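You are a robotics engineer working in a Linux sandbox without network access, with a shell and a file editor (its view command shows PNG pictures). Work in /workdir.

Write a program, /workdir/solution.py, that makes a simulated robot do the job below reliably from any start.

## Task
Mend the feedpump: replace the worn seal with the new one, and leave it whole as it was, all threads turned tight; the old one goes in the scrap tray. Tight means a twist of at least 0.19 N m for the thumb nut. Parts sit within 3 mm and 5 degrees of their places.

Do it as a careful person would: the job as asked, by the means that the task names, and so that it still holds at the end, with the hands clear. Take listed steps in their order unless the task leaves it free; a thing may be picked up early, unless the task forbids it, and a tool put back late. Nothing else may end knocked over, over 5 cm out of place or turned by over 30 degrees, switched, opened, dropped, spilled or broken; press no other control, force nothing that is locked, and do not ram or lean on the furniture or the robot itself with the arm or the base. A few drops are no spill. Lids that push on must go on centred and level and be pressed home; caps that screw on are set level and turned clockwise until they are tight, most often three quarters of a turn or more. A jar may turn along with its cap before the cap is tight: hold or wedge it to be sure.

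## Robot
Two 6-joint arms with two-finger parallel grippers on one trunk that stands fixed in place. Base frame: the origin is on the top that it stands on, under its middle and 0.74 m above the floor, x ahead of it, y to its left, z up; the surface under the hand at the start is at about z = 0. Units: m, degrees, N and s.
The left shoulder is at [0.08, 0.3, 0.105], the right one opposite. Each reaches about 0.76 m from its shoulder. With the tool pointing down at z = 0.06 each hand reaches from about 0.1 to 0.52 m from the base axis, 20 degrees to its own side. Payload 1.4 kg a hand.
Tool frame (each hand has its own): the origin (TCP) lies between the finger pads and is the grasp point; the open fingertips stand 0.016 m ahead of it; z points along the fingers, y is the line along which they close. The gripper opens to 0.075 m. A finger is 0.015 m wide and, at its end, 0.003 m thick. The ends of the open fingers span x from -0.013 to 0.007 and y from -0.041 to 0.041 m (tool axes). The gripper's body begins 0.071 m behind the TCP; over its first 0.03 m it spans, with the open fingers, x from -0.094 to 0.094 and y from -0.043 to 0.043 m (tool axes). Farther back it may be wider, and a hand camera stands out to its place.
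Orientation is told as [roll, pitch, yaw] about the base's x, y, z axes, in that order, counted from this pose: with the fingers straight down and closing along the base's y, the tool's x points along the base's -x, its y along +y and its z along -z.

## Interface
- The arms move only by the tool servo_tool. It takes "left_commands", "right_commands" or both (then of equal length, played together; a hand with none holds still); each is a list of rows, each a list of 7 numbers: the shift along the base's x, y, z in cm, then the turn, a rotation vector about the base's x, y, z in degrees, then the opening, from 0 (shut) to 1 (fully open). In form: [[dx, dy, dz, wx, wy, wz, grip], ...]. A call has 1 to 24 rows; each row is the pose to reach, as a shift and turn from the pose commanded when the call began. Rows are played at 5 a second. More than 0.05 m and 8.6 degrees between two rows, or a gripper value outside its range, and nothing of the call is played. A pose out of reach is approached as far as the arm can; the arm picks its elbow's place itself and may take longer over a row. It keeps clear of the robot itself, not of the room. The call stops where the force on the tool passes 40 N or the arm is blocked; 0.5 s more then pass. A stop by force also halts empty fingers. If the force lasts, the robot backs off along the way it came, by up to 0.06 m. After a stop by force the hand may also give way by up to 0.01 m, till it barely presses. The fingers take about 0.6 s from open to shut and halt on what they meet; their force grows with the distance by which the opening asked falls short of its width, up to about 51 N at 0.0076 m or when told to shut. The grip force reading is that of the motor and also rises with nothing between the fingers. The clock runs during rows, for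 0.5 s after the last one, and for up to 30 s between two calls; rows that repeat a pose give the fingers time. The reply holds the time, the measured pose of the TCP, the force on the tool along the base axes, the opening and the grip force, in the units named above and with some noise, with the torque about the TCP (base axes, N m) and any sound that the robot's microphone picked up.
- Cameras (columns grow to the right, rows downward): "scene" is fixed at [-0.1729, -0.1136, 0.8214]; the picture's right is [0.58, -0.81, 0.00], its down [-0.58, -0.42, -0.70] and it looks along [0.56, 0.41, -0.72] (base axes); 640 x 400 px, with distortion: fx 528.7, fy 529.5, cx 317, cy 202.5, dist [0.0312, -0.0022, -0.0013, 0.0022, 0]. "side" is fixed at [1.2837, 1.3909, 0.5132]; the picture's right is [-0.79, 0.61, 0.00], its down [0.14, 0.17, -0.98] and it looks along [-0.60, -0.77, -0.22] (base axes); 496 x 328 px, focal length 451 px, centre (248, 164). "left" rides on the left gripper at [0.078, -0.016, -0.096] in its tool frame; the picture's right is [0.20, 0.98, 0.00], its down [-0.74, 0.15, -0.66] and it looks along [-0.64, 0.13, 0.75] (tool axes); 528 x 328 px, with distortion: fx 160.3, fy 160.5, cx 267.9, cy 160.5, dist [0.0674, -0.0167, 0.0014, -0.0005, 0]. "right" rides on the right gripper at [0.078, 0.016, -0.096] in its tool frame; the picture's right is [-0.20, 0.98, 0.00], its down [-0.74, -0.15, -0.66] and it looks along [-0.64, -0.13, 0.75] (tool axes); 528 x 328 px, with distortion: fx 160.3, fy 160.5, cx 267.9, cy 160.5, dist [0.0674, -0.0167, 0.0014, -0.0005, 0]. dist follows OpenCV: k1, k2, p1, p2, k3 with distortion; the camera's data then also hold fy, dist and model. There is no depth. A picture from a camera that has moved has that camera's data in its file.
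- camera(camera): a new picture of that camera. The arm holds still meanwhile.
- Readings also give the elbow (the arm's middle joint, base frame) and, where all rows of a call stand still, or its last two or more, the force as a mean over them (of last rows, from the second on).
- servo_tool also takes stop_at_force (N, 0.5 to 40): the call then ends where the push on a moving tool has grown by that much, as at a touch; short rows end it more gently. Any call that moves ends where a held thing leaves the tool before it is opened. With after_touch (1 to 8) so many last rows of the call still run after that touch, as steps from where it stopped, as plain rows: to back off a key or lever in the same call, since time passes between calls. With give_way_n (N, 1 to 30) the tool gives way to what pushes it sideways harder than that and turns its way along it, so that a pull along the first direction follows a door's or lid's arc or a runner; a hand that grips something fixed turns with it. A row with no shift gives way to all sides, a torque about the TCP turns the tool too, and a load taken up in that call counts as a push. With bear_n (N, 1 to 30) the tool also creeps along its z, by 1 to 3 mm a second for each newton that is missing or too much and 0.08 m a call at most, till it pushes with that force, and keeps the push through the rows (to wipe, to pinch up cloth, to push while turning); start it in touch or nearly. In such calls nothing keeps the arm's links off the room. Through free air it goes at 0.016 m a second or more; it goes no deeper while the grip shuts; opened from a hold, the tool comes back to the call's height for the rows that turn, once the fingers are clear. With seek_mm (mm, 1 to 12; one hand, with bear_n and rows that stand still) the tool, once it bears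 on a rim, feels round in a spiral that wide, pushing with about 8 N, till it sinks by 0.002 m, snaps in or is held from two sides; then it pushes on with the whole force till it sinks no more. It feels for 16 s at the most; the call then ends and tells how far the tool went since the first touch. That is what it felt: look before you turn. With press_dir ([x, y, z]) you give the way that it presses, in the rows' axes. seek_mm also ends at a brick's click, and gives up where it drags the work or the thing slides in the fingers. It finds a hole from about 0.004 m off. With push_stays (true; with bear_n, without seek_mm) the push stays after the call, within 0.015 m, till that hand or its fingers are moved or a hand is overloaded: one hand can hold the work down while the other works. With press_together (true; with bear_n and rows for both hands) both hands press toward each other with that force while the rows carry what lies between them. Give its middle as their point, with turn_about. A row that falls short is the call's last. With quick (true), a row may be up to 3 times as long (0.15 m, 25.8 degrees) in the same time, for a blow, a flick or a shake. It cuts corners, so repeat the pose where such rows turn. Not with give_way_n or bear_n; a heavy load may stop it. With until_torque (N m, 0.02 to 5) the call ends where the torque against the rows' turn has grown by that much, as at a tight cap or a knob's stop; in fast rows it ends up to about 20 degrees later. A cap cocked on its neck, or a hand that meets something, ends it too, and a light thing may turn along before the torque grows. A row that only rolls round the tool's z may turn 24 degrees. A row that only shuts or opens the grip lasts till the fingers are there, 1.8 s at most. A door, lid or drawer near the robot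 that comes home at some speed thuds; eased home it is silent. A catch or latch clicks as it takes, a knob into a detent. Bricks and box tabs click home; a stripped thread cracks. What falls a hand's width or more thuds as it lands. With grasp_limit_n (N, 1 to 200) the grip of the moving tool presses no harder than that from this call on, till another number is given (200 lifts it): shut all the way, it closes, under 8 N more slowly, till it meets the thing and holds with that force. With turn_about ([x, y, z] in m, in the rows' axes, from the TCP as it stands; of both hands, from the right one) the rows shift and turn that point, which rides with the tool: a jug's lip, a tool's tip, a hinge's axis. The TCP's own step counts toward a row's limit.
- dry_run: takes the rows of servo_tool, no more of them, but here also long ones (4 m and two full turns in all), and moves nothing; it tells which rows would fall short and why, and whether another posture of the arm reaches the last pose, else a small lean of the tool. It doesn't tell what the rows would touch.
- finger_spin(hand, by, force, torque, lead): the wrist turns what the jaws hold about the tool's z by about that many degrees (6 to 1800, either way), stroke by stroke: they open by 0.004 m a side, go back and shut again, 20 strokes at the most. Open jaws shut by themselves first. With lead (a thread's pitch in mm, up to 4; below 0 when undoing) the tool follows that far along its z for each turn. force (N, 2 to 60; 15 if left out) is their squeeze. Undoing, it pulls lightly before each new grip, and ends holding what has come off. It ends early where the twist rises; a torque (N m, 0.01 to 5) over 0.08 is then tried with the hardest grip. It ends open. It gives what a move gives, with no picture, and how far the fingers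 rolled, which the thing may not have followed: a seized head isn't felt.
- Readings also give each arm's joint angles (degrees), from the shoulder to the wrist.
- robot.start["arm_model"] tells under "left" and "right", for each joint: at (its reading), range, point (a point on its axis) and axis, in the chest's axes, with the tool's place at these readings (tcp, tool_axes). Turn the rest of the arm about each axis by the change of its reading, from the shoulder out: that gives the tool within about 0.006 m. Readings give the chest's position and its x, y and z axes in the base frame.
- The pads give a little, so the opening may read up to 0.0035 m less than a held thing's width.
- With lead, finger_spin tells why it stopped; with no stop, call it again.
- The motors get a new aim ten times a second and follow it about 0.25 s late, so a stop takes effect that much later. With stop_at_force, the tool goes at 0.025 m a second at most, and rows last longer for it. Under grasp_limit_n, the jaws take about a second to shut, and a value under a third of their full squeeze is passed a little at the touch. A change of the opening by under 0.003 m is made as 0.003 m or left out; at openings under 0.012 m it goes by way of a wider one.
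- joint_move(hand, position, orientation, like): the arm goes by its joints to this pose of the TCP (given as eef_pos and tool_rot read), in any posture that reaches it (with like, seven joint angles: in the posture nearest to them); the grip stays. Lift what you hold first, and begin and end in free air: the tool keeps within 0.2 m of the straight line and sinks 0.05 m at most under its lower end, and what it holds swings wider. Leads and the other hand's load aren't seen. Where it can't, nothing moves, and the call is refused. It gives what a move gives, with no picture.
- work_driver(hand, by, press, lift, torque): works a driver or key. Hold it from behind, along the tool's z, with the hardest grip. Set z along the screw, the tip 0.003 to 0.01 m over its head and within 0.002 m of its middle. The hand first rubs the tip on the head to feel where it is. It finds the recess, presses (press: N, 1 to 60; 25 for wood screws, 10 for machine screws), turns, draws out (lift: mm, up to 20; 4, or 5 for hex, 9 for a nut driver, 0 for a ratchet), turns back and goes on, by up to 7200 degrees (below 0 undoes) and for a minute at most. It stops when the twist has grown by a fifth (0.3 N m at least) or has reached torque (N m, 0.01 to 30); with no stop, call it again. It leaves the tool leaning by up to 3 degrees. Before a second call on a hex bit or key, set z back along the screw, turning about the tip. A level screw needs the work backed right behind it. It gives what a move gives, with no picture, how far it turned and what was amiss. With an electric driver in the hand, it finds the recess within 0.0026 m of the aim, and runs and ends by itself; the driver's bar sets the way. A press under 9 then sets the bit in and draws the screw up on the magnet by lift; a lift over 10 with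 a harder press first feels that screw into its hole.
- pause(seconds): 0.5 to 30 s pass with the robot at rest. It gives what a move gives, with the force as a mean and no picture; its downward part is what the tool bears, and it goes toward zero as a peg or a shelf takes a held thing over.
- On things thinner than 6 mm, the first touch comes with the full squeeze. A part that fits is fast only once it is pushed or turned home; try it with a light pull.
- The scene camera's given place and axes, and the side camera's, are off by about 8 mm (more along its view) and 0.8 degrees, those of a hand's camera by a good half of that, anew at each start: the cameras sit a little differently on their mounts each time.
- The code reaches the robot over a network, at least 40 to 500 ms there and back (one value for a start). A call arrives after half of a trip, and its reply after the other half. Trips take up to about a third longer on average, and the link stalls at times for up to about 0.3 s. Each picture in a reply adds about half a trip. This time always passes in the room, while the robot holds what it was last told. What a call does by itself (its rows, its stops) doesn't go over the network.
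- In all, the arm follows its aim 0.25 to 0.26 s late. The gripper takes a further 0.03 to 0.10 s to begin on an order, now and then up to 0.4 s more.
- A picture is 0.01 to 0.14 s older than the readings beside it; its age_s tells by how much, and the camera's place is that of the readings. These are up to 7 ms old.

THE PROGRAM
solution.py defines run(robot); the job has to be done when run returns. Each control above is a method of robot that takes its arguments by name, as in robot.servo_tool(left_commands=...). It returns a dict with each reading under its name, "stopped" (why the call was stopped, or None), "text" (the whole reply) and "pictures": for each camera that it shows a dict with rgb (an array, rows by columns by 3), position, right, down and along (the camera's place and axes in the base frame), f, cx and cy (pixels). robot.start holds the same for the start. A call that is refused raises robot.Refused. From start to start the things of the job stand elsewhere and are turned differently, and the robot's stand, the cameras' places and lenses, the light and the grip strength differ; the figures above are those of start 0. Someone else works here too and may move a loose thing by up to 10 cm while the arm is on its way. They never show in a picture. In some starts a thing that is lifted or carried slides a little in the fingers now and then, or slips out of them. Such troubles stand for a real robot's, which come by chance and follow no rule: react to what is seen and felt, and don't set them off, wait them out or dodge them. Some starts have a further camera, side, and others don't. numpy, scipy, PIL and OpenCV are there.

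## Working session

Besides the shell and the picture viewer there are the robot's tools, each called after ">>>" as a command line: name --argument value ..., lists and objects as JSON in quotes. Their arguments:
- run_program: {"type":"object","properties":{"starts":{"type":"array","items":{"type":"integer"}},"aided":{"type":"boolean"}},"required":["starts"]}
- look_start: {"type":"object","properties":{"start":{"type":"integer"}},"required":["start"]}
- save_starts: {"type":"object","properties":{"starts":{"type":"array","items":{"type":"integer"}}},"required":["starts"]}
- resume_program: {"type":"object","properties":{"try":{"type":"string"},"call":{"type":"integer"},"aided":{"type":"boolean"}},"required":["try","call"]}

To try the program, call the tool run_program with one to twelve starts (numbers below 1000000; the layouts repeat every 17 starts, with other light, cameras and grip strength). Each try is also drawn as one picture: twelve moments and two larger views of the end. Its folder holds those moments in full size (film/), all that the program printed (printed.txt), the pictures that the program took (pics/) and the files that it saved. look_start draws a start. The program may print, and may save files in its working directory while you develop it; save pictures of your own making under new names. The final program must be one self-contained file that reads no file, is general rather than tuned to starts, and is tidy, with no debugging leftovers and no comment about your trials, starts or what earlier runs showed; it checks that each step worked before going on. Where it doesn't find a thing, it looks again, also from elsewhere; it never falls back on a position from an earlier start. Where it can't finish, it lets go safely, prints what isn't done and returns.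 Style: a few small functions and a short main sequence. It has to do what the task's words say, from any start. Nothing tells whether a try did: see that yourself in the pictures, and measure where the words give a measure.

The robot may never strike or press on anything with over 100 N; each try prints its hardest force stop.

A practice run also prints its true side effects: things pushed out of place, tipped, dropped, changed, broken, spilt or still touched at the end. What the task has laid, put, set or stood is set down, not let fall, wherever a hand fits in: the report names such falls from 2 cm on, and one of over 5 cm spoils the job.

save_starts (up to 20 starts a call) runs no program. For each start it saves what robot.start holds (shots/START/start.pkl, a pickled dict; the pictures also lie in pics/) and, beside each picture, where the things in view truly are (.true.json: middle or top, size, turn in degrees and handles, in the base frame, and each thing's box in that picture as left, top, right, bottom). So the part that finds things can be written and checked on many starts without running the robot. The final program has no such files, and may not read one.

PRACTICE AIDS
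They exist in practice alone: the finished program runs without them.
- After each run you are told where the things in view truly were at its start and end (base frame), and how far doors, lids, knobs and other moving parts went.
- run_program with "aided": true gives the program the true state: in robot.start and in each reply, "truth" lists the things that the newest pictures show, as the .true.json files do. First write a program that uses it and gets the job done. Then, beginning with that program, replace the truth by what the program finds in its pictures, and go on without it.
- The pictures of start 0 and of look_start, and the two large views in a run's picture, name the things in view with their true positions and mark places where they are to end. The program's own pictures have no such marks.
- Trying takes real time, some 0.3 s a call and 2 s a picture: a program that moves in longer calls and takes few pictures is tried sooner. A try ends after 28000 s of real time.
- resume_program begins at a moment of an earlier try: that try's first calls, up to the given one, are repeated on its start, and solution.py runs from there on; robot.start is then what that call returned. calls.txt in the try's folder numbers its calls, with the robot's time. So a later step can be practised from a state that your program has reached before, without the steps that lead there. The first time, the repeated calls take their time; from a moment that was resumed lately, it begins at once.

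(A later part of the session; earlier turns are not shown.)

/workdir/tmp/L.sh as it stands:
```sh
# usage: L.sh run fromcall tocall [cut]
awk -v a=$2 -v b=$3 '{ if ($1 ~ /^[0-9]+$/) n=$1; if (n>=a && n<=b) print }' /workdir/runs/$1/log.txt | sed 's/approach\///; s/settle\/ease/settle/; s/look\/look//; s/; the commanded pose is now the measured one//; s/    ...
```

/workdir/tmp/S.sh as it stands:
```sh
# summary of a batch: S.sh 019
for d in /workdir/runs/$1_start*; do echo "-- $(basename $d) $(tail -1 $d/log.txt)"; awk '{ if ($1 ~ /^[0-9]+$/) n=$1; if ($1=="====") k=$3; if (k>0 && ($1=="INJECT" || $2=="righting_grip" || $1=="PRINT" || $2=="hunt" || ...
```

>>> run_program --starts '[0,1,2,3,4,6,7,8,10,12,14,15]' --aided true

```text
start 0: the program ran to its end; ended at 3532 s after 1204 calls; force stops 0; side effects: pmp worn was dropped, not set down; picture: runs/025_start0/film.png
truly, at the start (base frame, m): wash block middle [0.392, 0.272, 0.054], turned -135.0 degrees; new seal middle [0.455, 0.177, 0.005], turned 20.0 degrees; pump head middle [0.392, 0.272, 0.082], turned -135.0 degrees; clamp bar middle [0.392, 0.272, 0.107], turned -135.0 degrees; thumb nut middle [0.412, 0.292, 0.117], turned -135.0 degrees; thumb nut middle [0.373, 0.252, 0.117], turned -135.0 degrees; pmp scrap top [0.251, 0.131, 0.004], turned -135.0 degrees; scrap tray middle [0.251, 0.131, 0.013], turned -135.0 degrees; leaflet middle [0.572, -0.001, 0.133], turned -152.0 degrees
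truly, at the end (base frame, m): wash block middle [0.392, 0.272, 0.054], turned -135.0 degrees; support ring middle [0.392, 0.272, 0.066], turned -135.0 degrees; new seal middle [0.393, 0.272, 0.075], turned -17.0 degrees; seal collar middle [0.392, 0.273, 0.085], turned -136.0 degrees; pump head middle [0.415, 0.295, 0.114], turned -132.0 degrees; clamp bar middle [0.299, 0.283, 0.005], turned -135.0 degrees; thumb nut middle [0.367, 0.385, 0.007], turned -125.0 degrees; thumb nut middle [0.324, 0.342, 0.007], turned -57.0 degrees; worn seal middle [0.305, 0.178, 0.011], turned -56.0 degrees; pmp scrap top [0.25, 0.13, 0.004], turned -135.0 degrees; scrap tray middle [0.25, 0.13, 0.013], turned -135.0 degrees; leaflet middle [0.677, -0.004, 0.133], turned -135.0 degrees
take off the clamp bar: the held thing left the tool (injected)
scrap the worn seal: the held thing left the tool (injected)
scrap the worn seal: the held thing left the tool (injected)
scrap the worn seal: the held thing left the tool (injected)
fit the new seal: the new seal lies askew
fit the new seal: the new seal does not stand upright
fit the new seal: the new seal does not stand upright
fit the pump head: stopped in row 18 (left hand): the held thing left the tool; the commanded pose is now the measured one
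fit the clamp bar: the fingers find no way to the clamp bar
fit the clamp bar: the fingers find no way to the clamp bar
fit the clamp bar: the fingers find no way to the clamp bar
fit the clamp bar: the fingers find no way to the clamp bar
fit the clamp bar: the fingers find no way to the clamp bar
fit the clamp bar: the fingers find no way to the clamp bar
Not done: fit the clamp bar, fit a thumb nut, screw it down, fit a thumb nut, screw it down, tighten the other nut again, take the hand away

start 1: the program ran to its end; ended at 1458 s after 512 calls; force stops 0; side effects: none; picture: runs/025_start1/film.png
truly, at the start (base frame, m): wash block middle [0.322, 0.202, 0.054], turned -135.0 degrees; new seal middle [0.398, 0.379, 0.005], turned -47.0 degrees; pump head middle [0.322, 0.202, 0.082], turned -135.0 degrees; clamp bar middle [0.322, 0.202, 0.107], turned -135.0 degrees; thumb nut middle [0.342, 0.221, 0.117], turned -135.0 degrees; thumb nut middle [0.302, 0.182, 0.117], turned -135.0 degrees; pmp scrap top [0.18, 0.06, 0.004], turned -135.0 degrees; scrap tray middle [0.18, 0.06, 0.013], turned -135.0 degrees; leaflet middle [0.526, -0.042, 0.133], turned -144.0 degrees
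truly, at the end (base frame, m): wash block middle [0.322, 0.202, 0.054], turned -135.0 degrees; new seal middle [0.321, 0.202, 0.075], turned -104.0 degrees; pump head middle [0.321, 0.202, 0.082], turned -135.0 degrees; clamp bar middle [0.322, 0.202, 0.106], turned -136.0 degrees; thumb nut middle [0.342, 0.221, 0.117], turned -85.0 degrees; thumb nut middle [0.302, 0.182, 0.117], turned -180.0 degrees; worn seal middle [0.18, 0.056, 0.009], turned -135.0 degrees; pmp scrap top [0.18, 0.06, 0.004], turned -135.0 degrees; scrap tray middle [0.18, 0.06, 0.013], turned -135.0 degrees; leaflet middle [0.526, -0.042, 0.133], turned -144.0 degrees
take off the thumb nut: the held thing left the tool (injected)
take off the clamp bar: the held thing left the tool (injected)
take off the seal collar: the held thing left the tool (injected)
fit the pump head: the held thing left the tool (injected)
fit a thumb nut: the fingers missed the thumb nut
fit a thumb nut: the thumb nut is nowhere to be seen
The pump has its new seal and is whole again.

start 2: the program ran to its end; ended at 1222 s after 486 calls; force stops 0; side effects: none; picture: runs/025_start2/film.png
truly, at the start (base frame, m): wash block middle [0.322, 0.202, 0.054], turned -135.0 degrees; new seal middle [0.343, 0.349, 0.005], turned 82.0 degrees; pump head middle [0.322, 0.202, 0.082], turned -135.0 degrees; clamp bar middle [0.322, 0.202, 0.107], turned -135.0 degrees; thumb nut middle [0.342, 0.221, 0.117], turned -135.0 degrees; thumb nut middle [0.302, 0.182, 0.117], turned -135.0 degrees; pmp scrap top [0.18, 0.06, 0.004], turned -135.0 degrees; scrap tray middle [0.18, 0.06, 0.013], turned -135.0 degrees; leaflet middle [0.591, -0.003, 0.133], turned -122.0 degrees
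truly, at the end (base frame, m): wash block middle [0.321, 0.202, 0.054], turned -135.0 degrees; new seal middle [0.322, 0.202, 0.075], turned 20.0 degrees; pump head middle [0.322, 0.201, 0.082], turned -136.0 degrees; clamp bar middle [0.248, 0.24, 0.005], turned -135.0 degrees; thumb nut middle [0.288, 0.239, 0.015], turned -143.0 degrees; thumb nut middle [0.276, 0.317, 0.007], turned 42.0 degrees; worn seal middle [0.181, 0.055, 0.009], turned -135.0 degrees; pmp scrap top [0.18, 0.06, 0.004], turned -135.0 degrees; scrap tray middle [0.18, 0.06, 0.013], turned -135.0 degrees; leaflet middle [0.591, -0.003, 0.133], turned -122.0 degrees
take off the thumb nut: the held thing left the tool (injected)
take off the thumb nut: the held thing left the tool (injected)
take off the clamp bar: stopped in row 5 (left hand): the held thing left the tool; the commanded pose is now the measured one
take off the clamp bar: the held thing left the tool (injected)
fit the clamp bar: the fingers find no way to the clamp bar
fit the clamp bar: the fingers find no way to the clamp bar
fit the clamp bar: the fingers find no way to the clamp bar
fit the clamp bar: the fingers find no way to the clamp bar
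fit the clamp bar: the fingers find no way to the clamp bar
fit the clamp bar: the fingers find no way to the clamp bar
Not done: fit the clamp bar, fit a thumb nut, screw it down, fit a thumb nut, screw it down, tighten the other nut again, take the hand away

start 3: the program ran to its end; ended at 504 s after 153 calls; force stops 0; side effects: none; picture: runs/025_start3/film.png
truly, at the start (base frame, m): wash block middle [0.357, 0.237, 0.054], turned -135.0 degrees; new seal middle [0.437, 0.362, 0.005], turned 142.0 degrees; pump head middle [0.357, 0.237, 0.082], turned -135.0 degrees; clamp bar middle [0.357, 0.237, 0.107], turned -135.0 degrees; thumb nut middle [0.377, 0.257, 0.117], turned -135.0 degrees; thumb nut middle [0.337, 0.217, 0.117], turned -135.0 degrees; pmp scrap top [0.216, 0.095, 0.004], turned -135.0 degrees; leaflet middle [0.595, 0.077, 0.133], turned -146.0 degrees; scrap tray middle [0.216, 0.095, 0.013], turned -135.0 degrees
truly, at the end (base frame, m): wash block middle [0.357, 0.237, 0.054], turned -135.0 degrees; pump head middle [0.357, 0.237, 0.082], turned -135.0 degrees; clamp bar middle [0.295, 0.308, 0.026], turned -109.0 degrees; thumb nut middle [0.357, 0.306, 0.015], turned -100.0 degrees; thumb nut middle [0.287, 0.312, 0.007], turned 14.0 degrees; pmp scrap top [0.216, 0.095, 0.004], turned -135.0 degrees; scrap tray middle [0.216, 0.095, 0.013], turned -135.0 degrees; leaflet middle [0.595, 0.077, 0.133], turned -146.0 degrees
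take off the thumb nut: the held thing left the tool (injected)
take off the clamp bar: the held thing left the tool (injected)
take off the clamp bar: the fingers missed the clamp bar
take off the clamp bar: the fingers missed the clamp bar
take off the clamp bar: the fingers missed the clamp bar
take off the clamp bar: the fingers missed the clamp bar
take off the clamp bar: the clamp bar is out of reach
Not done: take off the clamp bar, take off the pump head, take off the seal collar, scrap the worn seal, fit the new seal, fit the seal collar, fit the pump head, fit the clamp bar, fit a thumb nut, screw it down, fit a thumb nut, screw it down, tighten the other nut again, take the hand away

start 4: the program ran to its end; ended at 974 s after 394 calls; force stops 0; side effects: none; picture: runs/025_start4/film.png
truly, at the start (base frame, m): wash block middle [0.322, 0.202, 0.054], turned -135.0 degrees; new seal middle [0.478, 0.231, 0.005], turned 175.0 degrees; pump head middle [0.322, 0.202, 0.082], turned -135.0 degrees; clamp bar middle [0.322, 0.202, 0.107], turned -135.0 degrees; thumb nut middle [0.342, 0.221, 0.117], turned -135.0 degrees; thumb nut middle [0.302, 0.182, 0.117], turned -135.0 degrees; pmp scrap top [0.18, 0.06, 0.004], turned -135.0 degrees; leaflet middle [0.532, -0.002, 0.133], turned -138.0 degrees; scrap tray middle [0.18, 0.06, 0.013], turned -135.0 degrees
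truly, at the end (base frame, m): wash block middle [0.322, 0.201, 0.054], turned -135.0 degrees; support ring middle [0.322, 0.201, 0.066], turned -135.0 degrees; new seal middle [0.322, 0.202, 0.075], turned 131.0 degrees; seal collar middle [0.322, 0.202, 0.085], turned 29.0 degrees; pump head middle [0.387, 0.368, 0.02], turned -134.0 degrees; clamp bar middle [0.195, 0.218, 0.005], turned -135.0 degrees; thumb nut middle [0.301, 0.318, 0.007], turned 1.0 degrees; thumb nut middle [0.256, 0.275, 0.007], turned -136.0 degrees; pmp scrap top [0.18, 0.06, 0.004], turned -135.0 degrees; scrap tray middle [0.18, 0.06, 0.013], turned -135.0 degrees; leaflet middle [0.532, -0.002, 0.133], turned -138.0 degrees
take off the seal collar: the held thing left the tool (injected)
scrap the worn seal: the held thing left the tool (injected)
fit the pump head: the held thing left the tool (injected)
fit the pump head: the fingers find no way to the pump head
fit the pump head: the fingers find no way to the pump head
fit the pump head: the fingers find no way to the pump head
fit the pump head: the fingers find no way to the pump head
fit the pump head: the fingers find no way to the pump head
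Not done: fit the pump head, fit the clamp bar, fit a thumb nut, screw it down, fit a thumb nut, screw it down, tighten the other nut again, take the hand away

start 6: the program ran to its end; ended at 696 s after 202 calls; force stops 0; side effects: none; picture: runs/025_start6/film.png
truly, at the start (base frame, m): wash block middle [0.392, 0.272, 0.054], turned -135.0 degrees; new seal middle [0.29, 0.298, 0.005], turned 59.0 degrees; pump head middle [0.392, 0.272, 0.082], turned -135.0 degrees; clamp bar middle [0.392, 0.272, 0.107], turned -135.0 degrees; thumb nut middle [0.412, 0.292, 0.117], turned -135.0 degrees; thumb nut middle [0.373, 0.252, 0.117], turned -135.0 degrees; pmp scrap top [0.251, 0.131, 0.004], turned -135.0 degrees; scrap tray middle [0.251, 0.131, 0.013], turned -135.0 degrees; leaflet middle [0.71, 0.053, 0.133], turned -132.0 degrees
truly, at the end (base frame, m): wash block middle [0.392, 0.272, 0.054], turned -135.0 degrees; support ring middle [0.392, 0.272, 0.066], turned -135.0 degrees; new seal middle [0.29, 0.298, 0.005], turned 59.0 degrees; seal collar middle [0.392, 0.272, 0.085], turned -133.0 degrees; pump head middle [0.292, 0.567, 0.027], turned -65.0 degrees; clamp bar middle [0.241, 0.311, 0.005], turned -136.0 degrees; thumb nut middle [0.478, 0.358, 0.007], turned -128.0 degrees; thumb nut middle [0.351, 0.374, 0.007], turned -14.0 degrees; worn seal middle [0.392, 0.272, 0.075], turned -135.0 degrees; pmp scrap top [0.251, 0.131, 0.004], turned -135.0 degrees; scrap tray middle [0.251, 0.131, 0.013], turned -135.0 degrees; leaflet middle [0.71, 0.053, 0.133], turned -132.0 degrees
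take off the clamp bar: the held thing left the tool (injected)
take off the pump head: the held thing left the tool (injected)
take off the pump head: the fingers missed the pump head
take off the pump head: the fingers missed the pump head
take off the pump head: the fingers missed the pump head
take off the pump head: the fingers missed the pump head
take off the pump head: the pump head is out of reach
Not done: take off the pump head, take off the seal collar, scrap the worn seal, fit the new seal, fit the seal collar, fit the pump head, fit the clamp bar, fit a thumb nut, screw it down, fit a thumb nut, screw it down, tighten the other nut again, take the hand away

start 7: the program ran to its end; ended at 1588 s after 640 calls; force stops 0; side effects: none; picture: runs/025_start7/film.png
truly, at the start (base frame, m): wash block middle [0.322, 0.202, 0.054], turned -135.0 degrees; new seal middle [0.237, 0.152, 0.005], turned -180.0 degrees; pump head middle [0.322, 0.202, 0.082], turned -135.0 degrees; clamp bar middle [0.322, 0.202, 0.107], turned -135.0 degrees; thumb nut middle [0.342, 0.221, 0.117], turned -135.0 degrees; thumb nut middle [0.302, 0.182, 0.117], turned -135.0 degrees; pmp scrap top [0.18, 0.06, 0.004], turned -135.0 degrees; scrap tray middle [0.18, 0.06, 0.013], turned -135.0 degrees; leaflet middle [0.634, 0.029, 0.133], turned -140.0 degrees
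truly, at the end (base frame, m): wash block middle [0.322, 0.201, 0.054], turned -135.0 degrees; support ring middle [0.322, 0.201, 0.066], turned -135.0 degrees; new seal middle [0.237, 0.152, 0.005], turned -180.0 degrees; seal collar middle [1.081, 0.329, 0.005], turned 140.0 degrees; pump head middle [0.309, 0.358, 0.02], turned -135.0 degrees; clamp bar middle [0.18, 0.23, 0.005], turned -136.0 degrees; thumb nut middle [0.322, 0.27, 0.015], turned -125.0 degrees; thumb nut middle [0.252, 0.272, 0.007], turned -25.0 degrees; worn seal middle [0.322, 0.201, 0.075], turned -135.0 degrees; pmp scrap top [0.18, 0.06, 0.004], turned -135.0 degrees; scrap tray middle [0.18, 0.06, 0.013], turned -135.0 degrees; leaflet middle [0.634, 0.029, 0.133], turned -140.0 degrees
take off the thumb nut: the held thing left the tool (injected)
take off the thumb nut: stopped in row 12 (left hand): the held thing left the tool; the commanded pose is now the measured one
take off the thumb nut: the held thing left the tool (injected)
take off the seal collar: the held thing left the tool (injected)
take off the seal collar: the seal collar is nowhere to be seen
take off the seal collar: the seal collar is nowhere to be seen
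take off the seal collar: the seal collar is nowhere to be seen
take off the seal collar: the seal collar is nowhere to be seen
take off the seal collar: the seal collar is nowhere to be seen
Not done: take off the seal collar, scrap the worn seal, fit the new seal, fit the seal collar, fit the pump head, fit the clamp bar, fit a thumb nut, screw it down, fit a thumb nut, screw it down, tighten the other nut again, take the hand away

start 8: the program ran to its end; ended at 428 s after 124 calls; force stops 0; side effects: none; picture: runs/025_start8/film.png
truly, at the start (base frame, m): wash block middle [0.357, 0.308, 0.054], turned -135.0 degrees; new seal middle [0.314, 0.423, 0.005], turned -97.0 degrees; pump head middle [0.357, 0.308, 0.082], turned -135.0 degrees; clamp bar middle [0.357, 0.308, 0.107], turned -135.0 degrees; thumb nut middle [0.377, 0.327, 0.117], turned -135.0 degrees; thumb nut middle [0.337, 0.288, 0.117], turned -135.0 degrees; pmp scrap top [0.216, 0.166, 0.004], turned -135.0 degrees; scrap tray middle [0.216, 0.166, 0.013], turned -135.0 degrees; leaflet middle [0.504, 0.001, 0.133], turned -127.0 degrees
truly, at the end (base frame, m): wash block middle [0.357, 0.308, 0.054], turned -135.0 degrees; new seal middle [0.314, 0.423, 0.005], turned -97.0 degrees; pump head middle [0.357, 0.308, 0.082], turned -135.0 degrees; clamp bar middle [0.357, 0.308, 0.107], turned -135.0 degrees; thumb nut middle [0.444, 0.367, 0.007], turned 43.0 degrees; thumb nut middle [0.288, 0.327, 0.011], turned -106.0 degrees; pmp scrap top [0.216, 0.166, 0.004], turned -135.0 degrees; scrap tray middle [0.216, 0.166, 0.013], turned -135.0 degrees; leaflet middle [0.504, 0.001, 0.133], turned -127.0 degrees
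take off the thumb nut: the held thing left the tool (injected)
take off the thumb nut: the held thing left the tool (injected)
take off the thumb nut: the fingers missed the thumb nut
take off the thumb nut: the fingers find no way to the thumb nut
take off the thumb nut: the fingers find no way to the thumb nut
take off the thumb nut: the fingers find no way to the thumb nut
take off the thumb nut: the fingers find no way to the thumb nut
Not done: take off the thumb nut, take off the clamp bar, take off the pump head, take off the seal collar, scrap the worn seal, fit the new seal, fit the seal collar, fit the pump head, fit the clamp bar, fit a thumb nut, screw it down, fit a thumb nut, screw it down, tighten the other nut again, take the hand away

start 10: the program ran to its end; ended at 1247 s after 454 calls; force stops 0; side effects: none; picture: runs/025_start10/film.png
truly, at the start (base frame, m): wash block middle [0.322, 0.343, 0.054], turned -135.0 degrees; new seal middle [0.251, 0.38, 0.005], turned -42.0 degrees; pump head middle [0.322, 0.343, 0.082], turned -135.0 degrees; clamp bar middle [0.322, 0.343, 0.106], turned -135.0 degrees; thumb nut middle [0.342, 0.363, 0.117], turned -135.0 degrees; thumb nut middle [0.302, 0.323, 0.117], turned -135.0 degrees; pmp scrap top [0.18, 0.202, 0.004], turned -135.0 degrees; leaflet middle [0.44, 0.111, 0.133], turned -116.0 degrees; scrap tray middle [0.18, 0.202, 0.013], turned -135.0 degrees
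truly, at the end (base frame, m): wash block middle [0.322, 0.343, 0.054], turned -135.0 degrees; pump head middle [0.322, 0.343, 0.082], turned -135.0 degrees; clamp bar middle [0.322, 0.343, 0.106], turned -135.0 degrees; thumb nut middle [0.342, 0.363, 0.117], turned -173.0 degrees; thumb nut middle [0.302, 0.323, 0.117], turned -109.0 degrees; worn seal middle [0.184, 0.201, 0.009], turned -138.0 degrees; pmp scrap top [0.18, 0.201, 0.004], turned -135.0 degrees; scrap tray middle [0.18, 0.201, 0.013], turned -135.0 degrees; leaflet middle [0.44, 0.111, 0.133], turned -116.0 degrees
take off the pump head: the held thing left the tool (injected)
scrap the worn seal: the held thing left the tool (injected)
fit the new seal: the held thing left the tool (injected)
fit the seal collar: the held thing left the tool (injected)
The pump has its new seal and is whole again.

start 12: the program ran to its end; ended at 651 s after 216 calls; force stops 0; side effects: none; picture: runs/025_start12/film.png
truly, at the start (base frame, m): wash block middle [0.357, 0.237, 0.054], turned -135.0 degrees; new seal middle [0.338, 0.457, 0.005], turned 29.0 degrees; pump head middle [0.357, 0.237, 0.082], turned -135.0 degrees; clamp bar middle [0.357, 0.237, 0.107], turned -135.0 degrees; thumb nut middle [0.377, 0.257, 0.117], turned -135.0 degrees; thumb nut middle [0.337, 0.217, 0.117], turned -135.0 degrees; pmp scrap top [0.216, 0.095, 0.004], turned -135.0 degrees; scrap tray middle [0.216, 0.095, 0.013], turned -135.0 degrees; leaflet middle [0.69, 0.022, 0.133], turned -134.0 degrees
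truly, at the end (base frame, m): wash block middle [0.357, 0.237, 0.054], turned -135.0 degrees; support ring middle [0.357, 0.237, 0.066], turned -135.0 degrees; new seal middle [0.338, 0.457, 0.005], turned 29.0 degrees; pump head middle [0.5, 0.379, 0.02], turned -135.0 degrees; clamp bar middle [0.232, 0.251, 0.005], turned -135.0 degrees; thumb nut middle [0.331, 0.353, 0.007], turned -5.0 degrees; thumb nut middle [0.289, 0.312, 0.007], turned 12.0 degrees; pmp scrap top [0.216, 0.095, 0.004], turned -135.0 degrees; scrap tray middle [0.216, 0.095, 0.013], turned -135.0 degrees; leaflet middle [0.69, 0.022, 0.133], turned -134.0 degrees
take off the seal collar: the held thing left the tool (injected)
scrap the worn seal: the fingers missed the worn seal
scrap the worn seal: the fingers missed the worn seal
scrap the worn seal: the fingers missed the worn seal
scrap the worn seal: the fingers missed the worn seal
scrap the worn seal: the fingers missed the worn seal
scrap the worn seal: the fingers missed the worn seal
Not done: scrap the worn seal, fit the new seal, fit the seal collar, fit the pump head, fit the clamp bar, fit a thumb nut, screw it down, fit a thumb nut, screw it down, tighten the other nut again, take the hand away

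start 14: the program ran to its end; ended at 1193 s after 418 calls; force stops 0; side effects: none; picture: runs/025_start14/film.png
truly, at the start (base frame, m): wash block middle [0.286, 0.166, 0.054], turned -135.0 degrees; new seal middle [0.475, 0.177, 0.005], turned 85.0 degrees; pump head middle [0.286, 0.166, 0.082], turned -135.0 degrees; clamp bar middle [0.286, 0.166, 0.107], turned -135.0 degrees; thumb nut middle [0.306, 0.186, 0.117], turned -135.0 degrees; thumb nut middle [0.267, 0.146, 0.117], turned -135.0 degrees; pmp scrap top [0.145, 0.025, 0.004], turned -135.0 degrees; scrap tray middle [0.145, 0.025, 0.013], turned -135.0 degrees; leaflet middle [0.628, -0.026, 0.133], turned -134.0 degrees
truly, at the end (base frame, m): wash block middle [0.287, 0.166, 0.054], turned -135.0 degrees; new seal middle [0.287, 0.166, 0.075], turned 124.0 degrees; pump head middle [0.287, 0.166, 0.082], turned -135.0 degrees; clamp bar middle [0.286, 0.166, 0.106], turned -135.0 degrees; thumb nut middle [0.306, 0.186, 0.117], turned -132.0 degrees; thumb nut middle [0.267, 0.146, 0.117], turned 151.0 degrees; worn seal middle [0.147, 0.021, 0.009], turned -45.0 degrees; pmp scrap top [0.145, 0.025, 0.004], turned -135.0 degrees; scrap tray middle [0.145, 0.025, 0.013], turned -135.0 degrees; leaflet middle [0.628, -0.026, 0.133], turned -134.0 degrees
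take off the thumb nut: the held thing left the tool (injected)
take off the pump head: the held thing left the tool (injected)
take off the seal collar: the held thing left the tool (injected)
fit the seal collar: stopped in row 4 (left hand): the held thing left the tool; the commanded pose is now the measured one
The pump has its new seal and is whole again.

start 15: the program ran to its end; ended at 683 s after 232 calls; force stops 0; side effects: pmp worn was dropped, not set down; picture: runs/025_start15/film.png
truly, at the start (base frame, m): wash block middle [0.235, -0.08, 0.054], turned -90.0 degrees; new seal middle [0.222, 0.154, 0.005], turned -41.0 degrees; pump head middle [0.235, -0.08, 0.082], turned -90.0 degrees; clamp bar middle [0.235, -0.08, 0.107], turned -90.0 degrees; thumb nut middle [0.235, -0.052, 0.117], turned -90.0 degrees; thumb nut middle [0.235, -0.108, 0.117], turned -90.0 degrees; pmp scrap top [0.235, -0.28, 0.004], turned -90.0 degrees; scrap tray middle [0.235, -0.28, 0.013], turned -90.0 degrees; leaflet middle [0.564, -0.105, 0.133], turned -80.0 degrees
truly, at the end (base frame, m): wash block middle [0.235, -0.08, 0.054], turned -90.0 degrees; support ring middle [0.235, -0.08, 0.066], turned -90.0 degrees; new seal middle [0.222, 0.154, 0.005], turned -41.0 degrees; seal collar middle [0.135, -0.142, 0.005], turned 167.0 degrees; pump head middle [0.051, -0.102, 0.02], turned -150.0 degrees; clamp bar middle [0.132, 0.08, 0.005], turned -90.0 degrees; thumb nut middle [0.133, -0.021, 0.007], turned 20.0 degrees; thumb nut middle [0.134, -0.082, 0.007], turned 6.0 degrees; worn seal middle [0.72, -0.653, 0.01], turned 105.0 degrees; pmp scrap top [0.235, -0.28, 0.004], turned -90.0 degrees; scrap tray middle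 [0.235, -0.28, 0.013], turned -90.0 degrees; leaflet middle [0.564, -0.105, 0.133], turned -80.0 degrees
take off the seal collar: the held thing left the tool (injected)
scrap the worn seal: the held thing left the tool (injected)
scrap the worn seal: the fingers missed the worn seal
scrap the worn seal: the fingers missed the worn seal
scrap the worn seal: the fingers missed the worn seal
scrap the worn seal: the fingers missed the worn seal
scrap the worn seal: the fingers missed the worn seal
Not done: scrap the worn seal, fit the new seal, fit the seal collar, fit the pump head, fit the clamp bar, fit a thumb nut, screw it down, fit a thumb nut, screw it down, tighten the other nut again, take the hand away
```

```bash
cd /workdir/tmp && sh S.sh 025 135 14
```

```text
-- 025_start0 END call 1204 t 3531.4 cpu 1026
3 92 INJECT clamp bar 97 [ 61.3 -77.7 133.7][ 0. -0. 0.]
3 103 . hunt clamp bar [ 64.3 -69.7 0. ][ 0. 0. -0.]
6 147 INJECT worn seal 90 [ 56.4 19.5 136.9][5.5 3.6 0.3]
6 166 . hunt worn seal [ 19.2 114.2 0. ][ 0. 0. -56.5]
6 180 . check worn seal False [0.2, 0.2, 0.27] [-34. 142.4 0. ][ 0. 0. -56.5]
6 189 . hunt worn seal [ 12. 122.6 0. ][ 0. 0. -32.7]
6 201 INJECT worn seal 86 [ 78.2 106.6 64.9][ 0.4 0.6 -36.3]
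6 213 . hunt worn seal [63.8 91.4 0. ][ 0. 0. -43.3]
6 224 INJECT worn seal 95 [138.8 60. 62. ][ -0. -0. -44.]
6 234 . hunt worn seal [127.4 75.1 0. ][ 0. 0. -47.2]
7 259 . check new seal False [0.43, 0.0, 0.0] [ 40.6 105.1 0. ][ 0. 0. -52.5]
7 326 . hunt new seal [178.8 -11.7 13.8][ -44.4 -89.9 -116.9]
7 326 PRINT fit the new seal: the new seal lies askew
7 328 . righting_grip [188.7 -8.4 28.1][ 0. -20. -161.9] comf -1.9 rest tilt 30
-- 025_start1 END call 512 t 1457.8 cpu 312
2 75 INJECT thumb nut 55 [-55.3 -55.3 105.8][ 1.8 -0.5 58.4]
2 88 . hunt thumb nut [-55.5 -46.6 8.2][ 0. 0. 121.2]
3 96 INJECT clamp bar 80 [ 49.5 -52.2 137.3][-0. -0.1 0. ]
3 107 . hunt clamp bar [ 51.4 -92.2 0. ][ 0. 0. -25.9]
5 134 INJECT seal collar 38 [ 0. 0.9 124.8][0. 0. 0.]
5 144 . hunt seal collar [-2.1 2.7 86.8][-37.2 -10.6 6.6]
5 144 . righting_grip [ -3. 5.4 103.8][ 0. 0. 81.6] comf -7.8 rest tilt 18
5 166 . hunt seal collar [-132.8 -11.7 0. ][ 0. 0. -50.]
9 248 INJECT pump head 86 [-101.5 -159.4 89.2][ 0. 0. -0.4]
9 258 . hunt pump head [-101.4 -157. 0. ][ 0. 0. -8.2]
11 309 . check thumb nut False [0.28, 0.27, 0.3] [-55.5 -46.6 8.2][ 0. 0. 121.2]
11 319 . hunt thumb nut [-55.4 -47.8 8.2][ 0. 0. 141.3]
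11 328 PRINT fit a thumb nut: the fingers missed the thumb nut
11 334 . check thumb nut False [0.22, 0.31, 0.31] [-53.3 -43.4 8.2][ 0. 0. 141.3]
-- 025_start10 END call 454 t 1246.8 cpu 231
4 105 INJECT pump head 57 [ -0.2 -0.4 123.1][-0. 0. -0.]
4 116 . hunt pump head [ 1.4 0.9 63.7][ 0. 0. -0.]
6 159 INJECT worn seal 38 [ -0. 0.7 116. ][0. 0. 0.]
6 169 . hunt worn seal [ 1.2 2.9 70.6][ 0. 0. -0.]
7 199 INJECT new seal 61 [ 24.6 -71.4 60. ][ 0. 0. -41.6]
7 213 . hunt new seal [ 10.1 -71.9 0. ][ 0. 0. -43.7]
8 242 INJECT seal collar 53 [ 54.6 -126.5 47. ][ 0. 0. 63.6]
8 257 . hunt seal collar [ 56.7 -130.9 0. ][ 0. 0. 137.1]
-- 025_start12 END call 216 t 650.4 cpu 115
5 125 INJECT seal collar 53 [ -0. -0.6 133.5][ 0. 0. -0.]
5 135 . hunt seal collar [ 1.9 1.4 79.1][ 16.3 -19.2 -3.5]
5 135 . righting_grip [-4.5 -2.2 97.5][ -0. -20. 26.5] comf -6.7 rest tilt 7
5 157 . hunt seal collar [-123.3 -3.6 0. ][ 0. 0. -46.1]
6 165 PRINT scrap the worn seal: the fingers missed the worn seal
-- 025_start14 END call 418 t 1192.6 cpu 201
2 77 INJECT thumb nut 91 [-60.5 -81.2 75.9][ -0.1 -0.2 100.9]
2 90 . hunt thumb nut [-57.6 -72.8 0. ][ 0. 0. 138.6]
4 112 INJECT pump head 58 [ 0.1 -0.5 123. ][ 0. -0. -0.]
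4 124 . hunt pump head [ 1.4 0.6 61.8][0. 0. 0.]
5 153 INJECT seal collar 93 [ 48.2 -77.5 118.3][0. 0. 0.]
5 167 . hunt seal collar [ 46.6 -72.3 0. ][ 0. 0. -42.9]
8 213 PRINT fit the seal collar: stopped in row 4 (left hand): the held thing left the tool; the commanded pose is now the measured one
-- 025_start15 END call 232 t 683.2 cpu 164
5 126 INJECT seal collar 56 [ 0. -0.1 142.3][0. 0. 0.]
5 136 . hunt seal collar [-1.4 4.6 79.1][21.5 6.4 10. ]
5 136 . righting_grip [ 4.5 1.2 97.6][ 0. -20. 160.] comf -7.0 rest tilt 16
5 163 . hunt seal collar [ 60.1 -99.6 0. ][ 0. 0. -91.]
6 172 INJECT worn seal 83 [ 44.9 17.8 138.5][ -0. -0. -17.4]
6 189 . hunt worn seal [-4. -2.9 70.9][0. 0. 0.]
6 196 PRINT scrap the worn seal: the fingers missed the worn seal
-- 025_start2 END call 486 t 1222.1 cpu 307
1 42 INJECT thumb nut 65 [ 4. -69. 107.3][ 0.1 -0.2 10.5]
1 53 . hunt thumb nut [ -47.8 -114.1 0. ][ 0. 0. -43.4]
2 80 INJECT thumb nut 56 [ -0.6 -53.7 120.5][0.2 0.1 0.2]
2 98 . hunt thumb nut [ 0.2 -51.7 8.2][ 0. 0. -86.2]
3 105 PRINT take off the clamp bar: stopped in row 5 (left hand): the held thing left the tool; the commanded pose is now the measured 
3 119 . hunt clamp bar [ 1.9 -0.6 105.7][ 0. 0. -0.]
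3 119 . righting_grip [ -2.1 -0.6 123.5][ 0. 0. -0.] comf -1.9 rest tilt 0
3 122 . check clamp bar False [0.52, 0.78, 0.43, 0.37, 0.21, 0.21] [ 1.9 -0.6 105.7][ 0. 0. -0.]
3 129 . hunt clamp bar [ 0.5 0. 101.9][ 0. 0. -0.]
3 137 INJECT clamp bar 84 [ 26.5 -85. 98.4][ 0. -0. 0.]
3 157 . hunt clamp bar [ 26.5 -79.8 0. ][ 0. 0. -0.2]
10 320 PRINT fit the clamp bar: the fingers find no way to the clamp bar
-- 025_start3 END call 153 t 504.4 cpu 145
2 76 INJECT thumb nut 57 [-51.7 -56.9 112.6][ 0.8 -0. 56.3]
2 88 . hunt thumb nut [-49.6 -47.1 8.2][ 0. 0. 149.4]
3 97 INJECT clamp bar 65 [ 40.6 -45.9 126.8][-0. -0. 0.]
3 114 . hunt clamp bar [ 0.2 -1.6 101.1][0. 0. 0.]
3 121 PRINT take off the clamp bar: the fingers missed the clamp bar
3 150 PRINT take off the clamp bar: the clamp bar is out of reach
-- 025_start4 END call 394 t 973.8 cpu 208
5 122 INJECT seal collar 80 [-59.9 3.4 137.1][ 0. 0. -24.2]
5 141 . hunt seal collar [-313.9 9.3 0. ][ 0. 0. -36.1]
6 149 INJECT worn seal 75 [ -0. 1.5 147.3][ 0. -0. -0.]
6 159 . hunt worn seal [ 2. -1.5 71.3][0. 0. 0.]
9 233 INJECT pump head 36 [-162.4 -78.4 41.3][-0. 0. 0.5]
9 247 . hunt pump head [-159.4 -75. 0. ][0. 0. 1.7]
9 276 PRINT fit the pump head: the fingers find no way to the pump head
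-- 025_start6 END call 202 t 696.3 cpu 213
3 93 INJECT clamp bar 67 [-34.8 -50.8 126.9][-0. -0.5 0.1]
3 117 . hunt clamp bar [ 80.8 -134.2 0. ][ 0. 0. -0.3]
4 128 INJECT pump head 99 [-56.8 -28.4 140.3][-0. -0.7 0.1]
4 159 . hunt pump head [-3.4 -2.7 59.4][0. 0. 0.]
4 167 PRINT take off the pump head: the fingers missed the pump head
4 199 PRINT take off the pump head: the pump head is out of reach
-- 025_start7 END call 640 t 1587.6 cpu 300
2 76 INJECT thumb nut 37 [-27.4 -0.2 159.5][ 0.1 -0.2 -0. ]
2 86 . hunt thumb nut [-28.5 0. 118.1][0. 0. 0.]
2 91 PRINT take off the thumb nut: stopped in row 12 (left hand): the held thing left the tool; the commanded pose is now the measured 
2 123 INJECT thumb nut 57 [-54. -54.2 102.7][-1.4 0.6 40. ]
2 136 . hunt thumb nut [-49. -50.6 8.2][ 0. 0. -40.4]
5 181 INJECT seal collar 62 [ -8.9 1.5 142.6][0.2 0.1 3.8]
5 270 PRINT take off the seal collar: the seal collar is nowhere to be seen
-- 025_start8 END call 124 t 428.3 cpu 110
1 41 INJECT thumb nut 65 [ 32.3 -64. 92.7][-2.9 1.1 58.8]
1 60 . hunt thumb nut [ 34.9 -66. 0. ][ 0. 0. 126.1]
2 86 INJECT thumb nut 64 [-91.9 5.3 88.6][ 0.2 0.2 10. ]
2 98 . hunt thumb nut [-108.1 6.1 13.6][179.9 0. -33.9]
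2 98 . righting_grip [-113.9 -2.4 18.8][ 0. 40. -123.9] comf -4.5 rest tilt 100
2 108 PRINT take off the thumb nut: the fingers missed the thumb nut
2 110 . righting_grip [-112.3 -0.4 18.3][ -0. -40. 56.1] comf -6.0 rest tilt 100
2 114 PRINT take off the thumb nut: the fingers find no way to the thumb nut
```

```bash
cd /workdir/tmp && sh L.sh 025_start0 147 262 210 "lookouts/travel|settle|travel|PIC[^|]*$" | head -70
```

```text
INJECT worn seal 90 [ 56.4 19.5 136.9][5.5 3.6 0.3]
PRINT scrap the worn seal: the held thing left the tool (injected)
150 t527 recover/get_clear/open [ 74.8 19.7 148.9][ -4.6 -2.7 -179.7] F [1 1 0] w38.1 g0 
151 t528 recover/get_clear/rise/move [ 73.8 21.1 170.9][ -5.5 -3.3 -179.7] F [-3 1 -3] w38.1 g0 
153 PIC recover/retrieve/hunt/lookouts/ | TRUTH worn seal [128. 4.9 11. 79. 90. ]
 . rank 25 leads [ 25. 115. 0.] t0 2.33; [ 26. 114. -0.] t0 2.31;
 . rank 51 leads [ 19. 114. 0.] t0 2.47; [ 25. 115. 0.] t0 2.46;
 . hunt worn seal [ 19.2 114.2 0. ][ 0. 0. -56.5]
 . check worn seal True [0.27, 0.0, 0.34, 0.85, 0.85, 0.85] [ 18.5 113.3 0. ][ 0. 0. -56.5]
173 t614 scrap/pick_up/drag_clear/touch_down/ease [ 21.6 112.4 25.7][ -0.4 -20.5 153.5] F [0 0 0] w0.0 g39 
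 . touch_down 0.5
174 t618 scrap/pick_up/drag_clear/move [-32.1 142.7 27.4][ -0.4 -21.3 154.1] F [-5 1 -2] w0.0 g39 
175 t619 scrap/pick_up/drag_clear/rise/move [-32.2 142. 42.5][ -0. -21. 154.] F [ 4 -2 0] w0.0 g40 
180 PIC scrap/pick_up/look_at/ | TRUTH new seal [ 14.8 119.5 5. 163. 0. ]
 . check worn seal False [0.2, 0.2, 0.27] [-34. 142.4 0. ][ 0. 0. -56.5]
 . rank 23 leads [ 12. 123. 1.] t0 2.25; [ 12. 122. 1.] t0 2.24;
 . hunt worn seal [ 12. 122.6 0. ][ 0. 0. -32.7]
 . check worn seal True [0.39, 0.41, 0.54, 0.75, 0.75, 0.75] [ 12.1 123. 0. ][ 0. 0. -32.7]
196 t688 scrap/pick_up/touch_down/ease [ 11.5 123. 18.6][ -0. -0.5 102.3] F [1 0 0] w33.0 g0 
 . touch_down 2.1
 . check worn seal True [0.86, 0.86, 0.86] [ 12.7 121.7 2.1][ 0. 0. -32.7]
198 t692 scrap/pick_up/ease [ 12.5 124.4 23. ][ -0. -1. 102.2] F [ 2 -1 0] w33.0 g0 
199 t694 scrap/pick_up/hold/hold/shut [ 12. 124.1 22.9][ -0. -0.9 102.2] F [-2 1 0] w19.9 g51 
 . hold worn seal part in tool [ 2.8 -0. 20.8]
200 t696 scrap/lift/move [ 11.8 125.2 43.1][ -0. -1. 102.2] F [-1 0 -2] w19.9 g51 
INJECT worn seal 86 [ 78.2 106.6 64.9][ 0.4 0.6 -36.3]
PRINT scrap the worn seal: the held thing left the tool (injected)
204 t703 recover/get_clear/open [92.3 99. 91.3][-0.2 -1.1 97.6] F [ 3 -1 0] w38.1 g0 
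205 t705 recover/get_clear/rise/move [ 92.9 100.1 112.1][-0.1 -2. 97.4] F [-1 0 -1] w38.1 g0 
207 PIC recover/retrieve/hunt/lookouts/ | TRUTH new seal [ 65.8 88.4 5. 160. 0. ]
 . rank 20 leads [64. 91. 2.] t0 2.36; [67. 91. 1.] t0 2.36;
 . hunt worn seal [63.8 91.4 0. ][ 0. 0. -43.3]
 . check worn seal True [0.0, 0.37, 0.35, 0.78, 0.78, 0.78] [64.9 90.3 0. ][ 0. 0. -43.3]
218 t745 scrap/pick_up/touch_down/ease [63.9 91.4 16.7][0.6 0.5 1.7] F [-1 0 1] w33.0 g0 
 . touch_down 0.2
 . check worn seal True [0.81, 0.8, 0.81] [64.4 90.3 0.2][ 0. 0. -43.3]
220 t749 scrap/pick_up/ease [63.8 91.3 17.2][0.4 0.4 1.5] F [0 0 0] w33.0 g0 
221 t750 scrap/pick_up/hold/hold/shut [63.6 91.2 17.3][0.4 0.4 1.6] F [-1 1 0] w19.6 g51 
 . hold worn seal part in tool [-0.9 0. 17. ]
222 t752 scrap/lift/move [63.2 89.9 31.6][0.1 0.3 1.7] F [ 0 1 -2] w19.6 g51 
INJECT worn seal 95 [138.8 60. 62. ][ -0. -0. -44.]
PRINT scrap the worn seal: the held thing left the tool (injected)
227 t763 recover/get_clear/open [153.2 56. 83.7][1.4 0.4 0.8] F [2 0 0] w38.1 g0 
228 t764 recover/get_clear/rise/move [154. 50.9 102.3][0.2 0.3 0.7] F [-1 2 -2] w38.1 g0 
230 PIC recover/retrieve/hunt/lookouts/ | TRUTH new seal [128.7 72.1 5. 160. 0. ]
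 . rank 22 leads [127. 75. 0.] t0 2.45; [128. 76. 0.] t0 2.45;
 . hunt worn seal [127.4 75.1 0. ][ 0. 0. -47.2]
 . check worn seal True [0.44, 0.46, 0.55, 0.84, 0.83, 0.83] [127.7 76.1 0. ][ 0. 0. -47.2]
240 t811 scrap/pick_up/touch_down/ease [127.3 77.3 17.3][ -0.3 -0.3 117.9] F [1 0 3] w33.0 g0 
 . touch_down 0.8
 . check worn seal True [0.77, 0.77, 0.77] [127.5 75.8 0.8][ 0. 0. -47.2]
242 t815 scrap/pick_up/ease [128.2 77.1 17.1][ -0.2 0. 117.8] F [-2 1 0] w33.0 g0 
243 t816 scrap/pick_up/hold/hold/shut [127.2 77.2 17.5][ -0.2 -0.2 117.9] F [ 0 -1 0] w19.3 g50 
 . hold worn seal part in tool [ 1.4 0. 16.7]
244 t818 scrap/lift/move [127.8 75.2 30.3][ 0.1 1. 117.9] F [ 0 0 -2] w19.3 g51 
248 PIC scrap/look_at/ | TRUTH new seal [202.2 5.7 79. 134. 0. ]
 . check scrap tray True [0.82, 0.82, 0.83] [201.8 6.9 -1.7][ 0. 0. -0.2]
 . bring [] [ 1.4 0. 16.7]
252 t839 scrap/set_down/touch_down/ease [201.9 9.2 20.5][ 0.2 -0.5 89.7] F [1 0 3] w19.3 g51 
 . touch_down -0.2
253 t841 scrap/set_down/let_go/open [202.1 8.6 20.9][ 0.3 -0.3 89.6] F [-1 0 1] w33.3 g0 
254 t842 scrap/set_down/let_go/rise/move [201.7 7.5 38.4][ 0.1 0.3 89.7] F [ 0 0 -2] w33.3 g0 
==== step 7 fit the new seal call 254 cpu 213
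259 PIC pick_up/look_at/ | TRUTH new seal [200.8 1.4 9. 132. 0. ]; scrap tray [200.8 -0. 13. 0. 0. ]
 . check new seal False [0.43, 0.0, 0.0] [ 40.6 105.1 0. ][ 0. 0. -52.5]
```

```bash
cd /workdir/tmp && for s in 0 1 2 3 4 6 7 8 10 12 14 15; do echo "-- $s $(grep -m1 -o 'new seal \[[^]]*\]' ../runs/025_start$s/log.txt) $(grep -m2 'rank' ../runs/025_start$s/log.txt | sed 's/ *\. rank//' | tr '\n' ' ')"; done; sh L.sh 025_start0 0 16 210 "travel|settle"
```

```text
-- 0 new seal [ 22.6 111.7   5.  155.    0. ]  10 leads [203.   6.  -5.] t0 2.05; [203.   6.  -5.] t0 2.04;  15 leads [ 41. 105.  -0.] t0 1.60; [ 36. 106.  -1.] t0 1.59; 
-- 1 new seal [-178.9  -71.4    5.    88.     0. ]  10 leads [201.   4.  -2.] t1 2.21; [201.   4.  -2.] t0 2.21;  16 leads [-181.  -69.    0.] t0 2.13; [-181.  -75.   -1.] t0 2.12; 
-- 2 new seal [-118.8  -89.1    5.  -143.     0. ]  9 leads [197.  -2.   0.] t1 1.99; [199.  -0.  -2.] t1 1.99;  15 leads [-121.  -91.   -0.] t0 1.47; [-126.  -82.    0.] t0 1.47; 
-- 3 new seal [-145.   -31.8    5.   -83.     0. ]  10 leads [196.   4.  -2.] t1 2.28; [200.   2.  -2.] t0 2.26;  20 leads [-155.  -15.   -0.] t0 2.52; [-154.  -20.   -0.] t0 2.51; 
-- 4 new seal [-130.8   89.8    5.   -50.     0. ]  9 leads [199.   8.  -2.] t1 2.14; [198.   1.  -1.] t0 2.12;  25 leads [-132.   89.   -0.] t0 2.35; [-132.   93.   -0.] t0 2.32; 
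-- 6 new seal [  53.7  -90.5    5.  -166.     0. ]  8 leads [201.   1.   2.] t0 2.13; [203.   3.  -4.] t0 2.12;  25 leads [ 52. -89.   1.] t0 2.37; [ 41. -87.   0.] t0 2.35; 
-- 7 new seal [ 95.5 -24.7   5.  -45.    0. ]  11 leads [200.   1.  -0.] t0 2.21; [201.   1.  -1.] t0 2.21;  30 leads [ 95. -24.  -1.] t0 2.68; [ 95. -26.  -0.] t0 2.68; 
-- 8 new seal [ -50.9 -111.7    5.    38.     0. ]  9 leads [201.  -1.  -3.] t1 2.15; [198.   2.  -0.] t0 2.15;  20 leads [ -43. -113.   -0.] t0 2.58; [ -51. -112.    1.] t0 2.57; 
-- 10 new seal [ 24.  -76.4   5.   93.    0. ]  11 leads [199.   3.  -1.] t0 2.09; [200.   4.  -3.] t0 2.07;  21 leads [ 21. -75.  -0.] t0 2.67; [ 19. -72.  -0.] t0 2.65; 
-- 12 new seal [-142.1 -169.     5.   164.     0. ]  8 leads [201.   1.   2.] t0 1.95; [202.  -0.  -1.] t0 1.95;  15 leads [-144. -168.   -0.] t0 1.97; [-147. -158.   -0.] t0 1.88; 
-- 14 new seal [-141.4  125.9    5.  -140.     0. ]  10 leads [203.   1.  -1.] t0 2.19; [203.   1.  -1.] t0 2.19;  20 leads [-140.  125.   -0.] t0 2.30; [-141.  128.   -0.] t0 2.30; 
-- 15 new seal [-234.  -13.    5.   49.    0.]  9 leads [202.   1.  -3.] t0 2.12; [197.  -1.  -0.] t0 2.11;  14 leads [-236.  -10.   -0.] t0 1.84; [-236.  -14.    0.] t0 1.80; 
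==== step 0 find the things call 0 cpu 1
 . spot_pump [372.7 282.7] [0.42, 0.39, 0.56, 0.65, 0.65, 0.34]
1 t9 begin/rise/move [-21.2 4.7 180.9][ -0.6 -6.4 134.5] F [1 1 0] w75.0 g0 
2 PIC begin/find_mount/look | TRUTH wash block [ 392. 272. 54. -135. 0.]; new seal [ 22.6 111.7 5. 155. 0. ]; pump head [ 0. -0. 82. 0. 0.]; clamp bar [ 0. -0. 107. 0. 0.]; thumb nut [ 27.6 0.7 117. 0. 0. ] [-2
 . find_mount 0.98 [ 81.2 -18.2 -94.7]
4 PIC begin/measure_pump/ 
 . fit_pump 0.61 [ 0.1 -0.2 0.2 0. 0. -0. ]
 . fit_pump 0.30 [-1.5 0.1 -1.2 0.1 0.5 -0.5]
6 PIC begin/measure_pump/ 
 . fit_pump 0.59 [ 0. 0. 0. -0. 0. 0.]
 . fit_pump 0.59 [ 0.4 -0.7 -2.9 -0.4 0.1 -0.4]
8 PIC begin/measure_pump/ 
 . fit_pump 0.53 [-0.1 0. -0.3 0. -0. 0. ]
 . fit_pump 0.53 [-2.3 -1.6 -3.1 0.4 0.1 0.2]
10 PIC begin/measure_pump/ 
 . fit_pump 0.61 [ 0. 0.1 -0.2 0. 0. 0. ]
 . fit_pump 0.61 [-0.8 1. 0.6 -0.2 -0.1 0. ]
12 PIC begin/measure_pump/ 
 . fit_pump 0.54 [ 0.1 -0.1 -0.1 0.1 0. 0.1]
 . fit_pump 0.53 [-0.4 0.9 -0.4 0.2 0. 0.1]
15 PIC begin/measure_pump/ 
 . fit_pump 0.56 [ 0. 0.2 0.2 -0.1 -0. 0. ]
 . fit_pump 0.56 [ 2.7 2.9 -0.2 -0.2 0.1 -0.5]
 . measure_pump [405.5 276.3] 6 views, offsets [ 0.1 -0.7 -0. -2.8 1.5 -2.8]
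 . rank 10 leads [203. 6. -5.] t0 2.05; [203. 6. -5.] t0 2.04;
 . hunt scrap tray [202.7 6.1 0. ][0. 0. 0.3]
 . rank 15 leads [ 41. 105. -0.] t0 1.60; [ 36. 106. -1.] t0 1.59;
 . hunt new seal [ 40.6 105.1 0. ][ 0. 0. -52.5]
==== step 1 take off the thumb nut call 15 cpu 43
```

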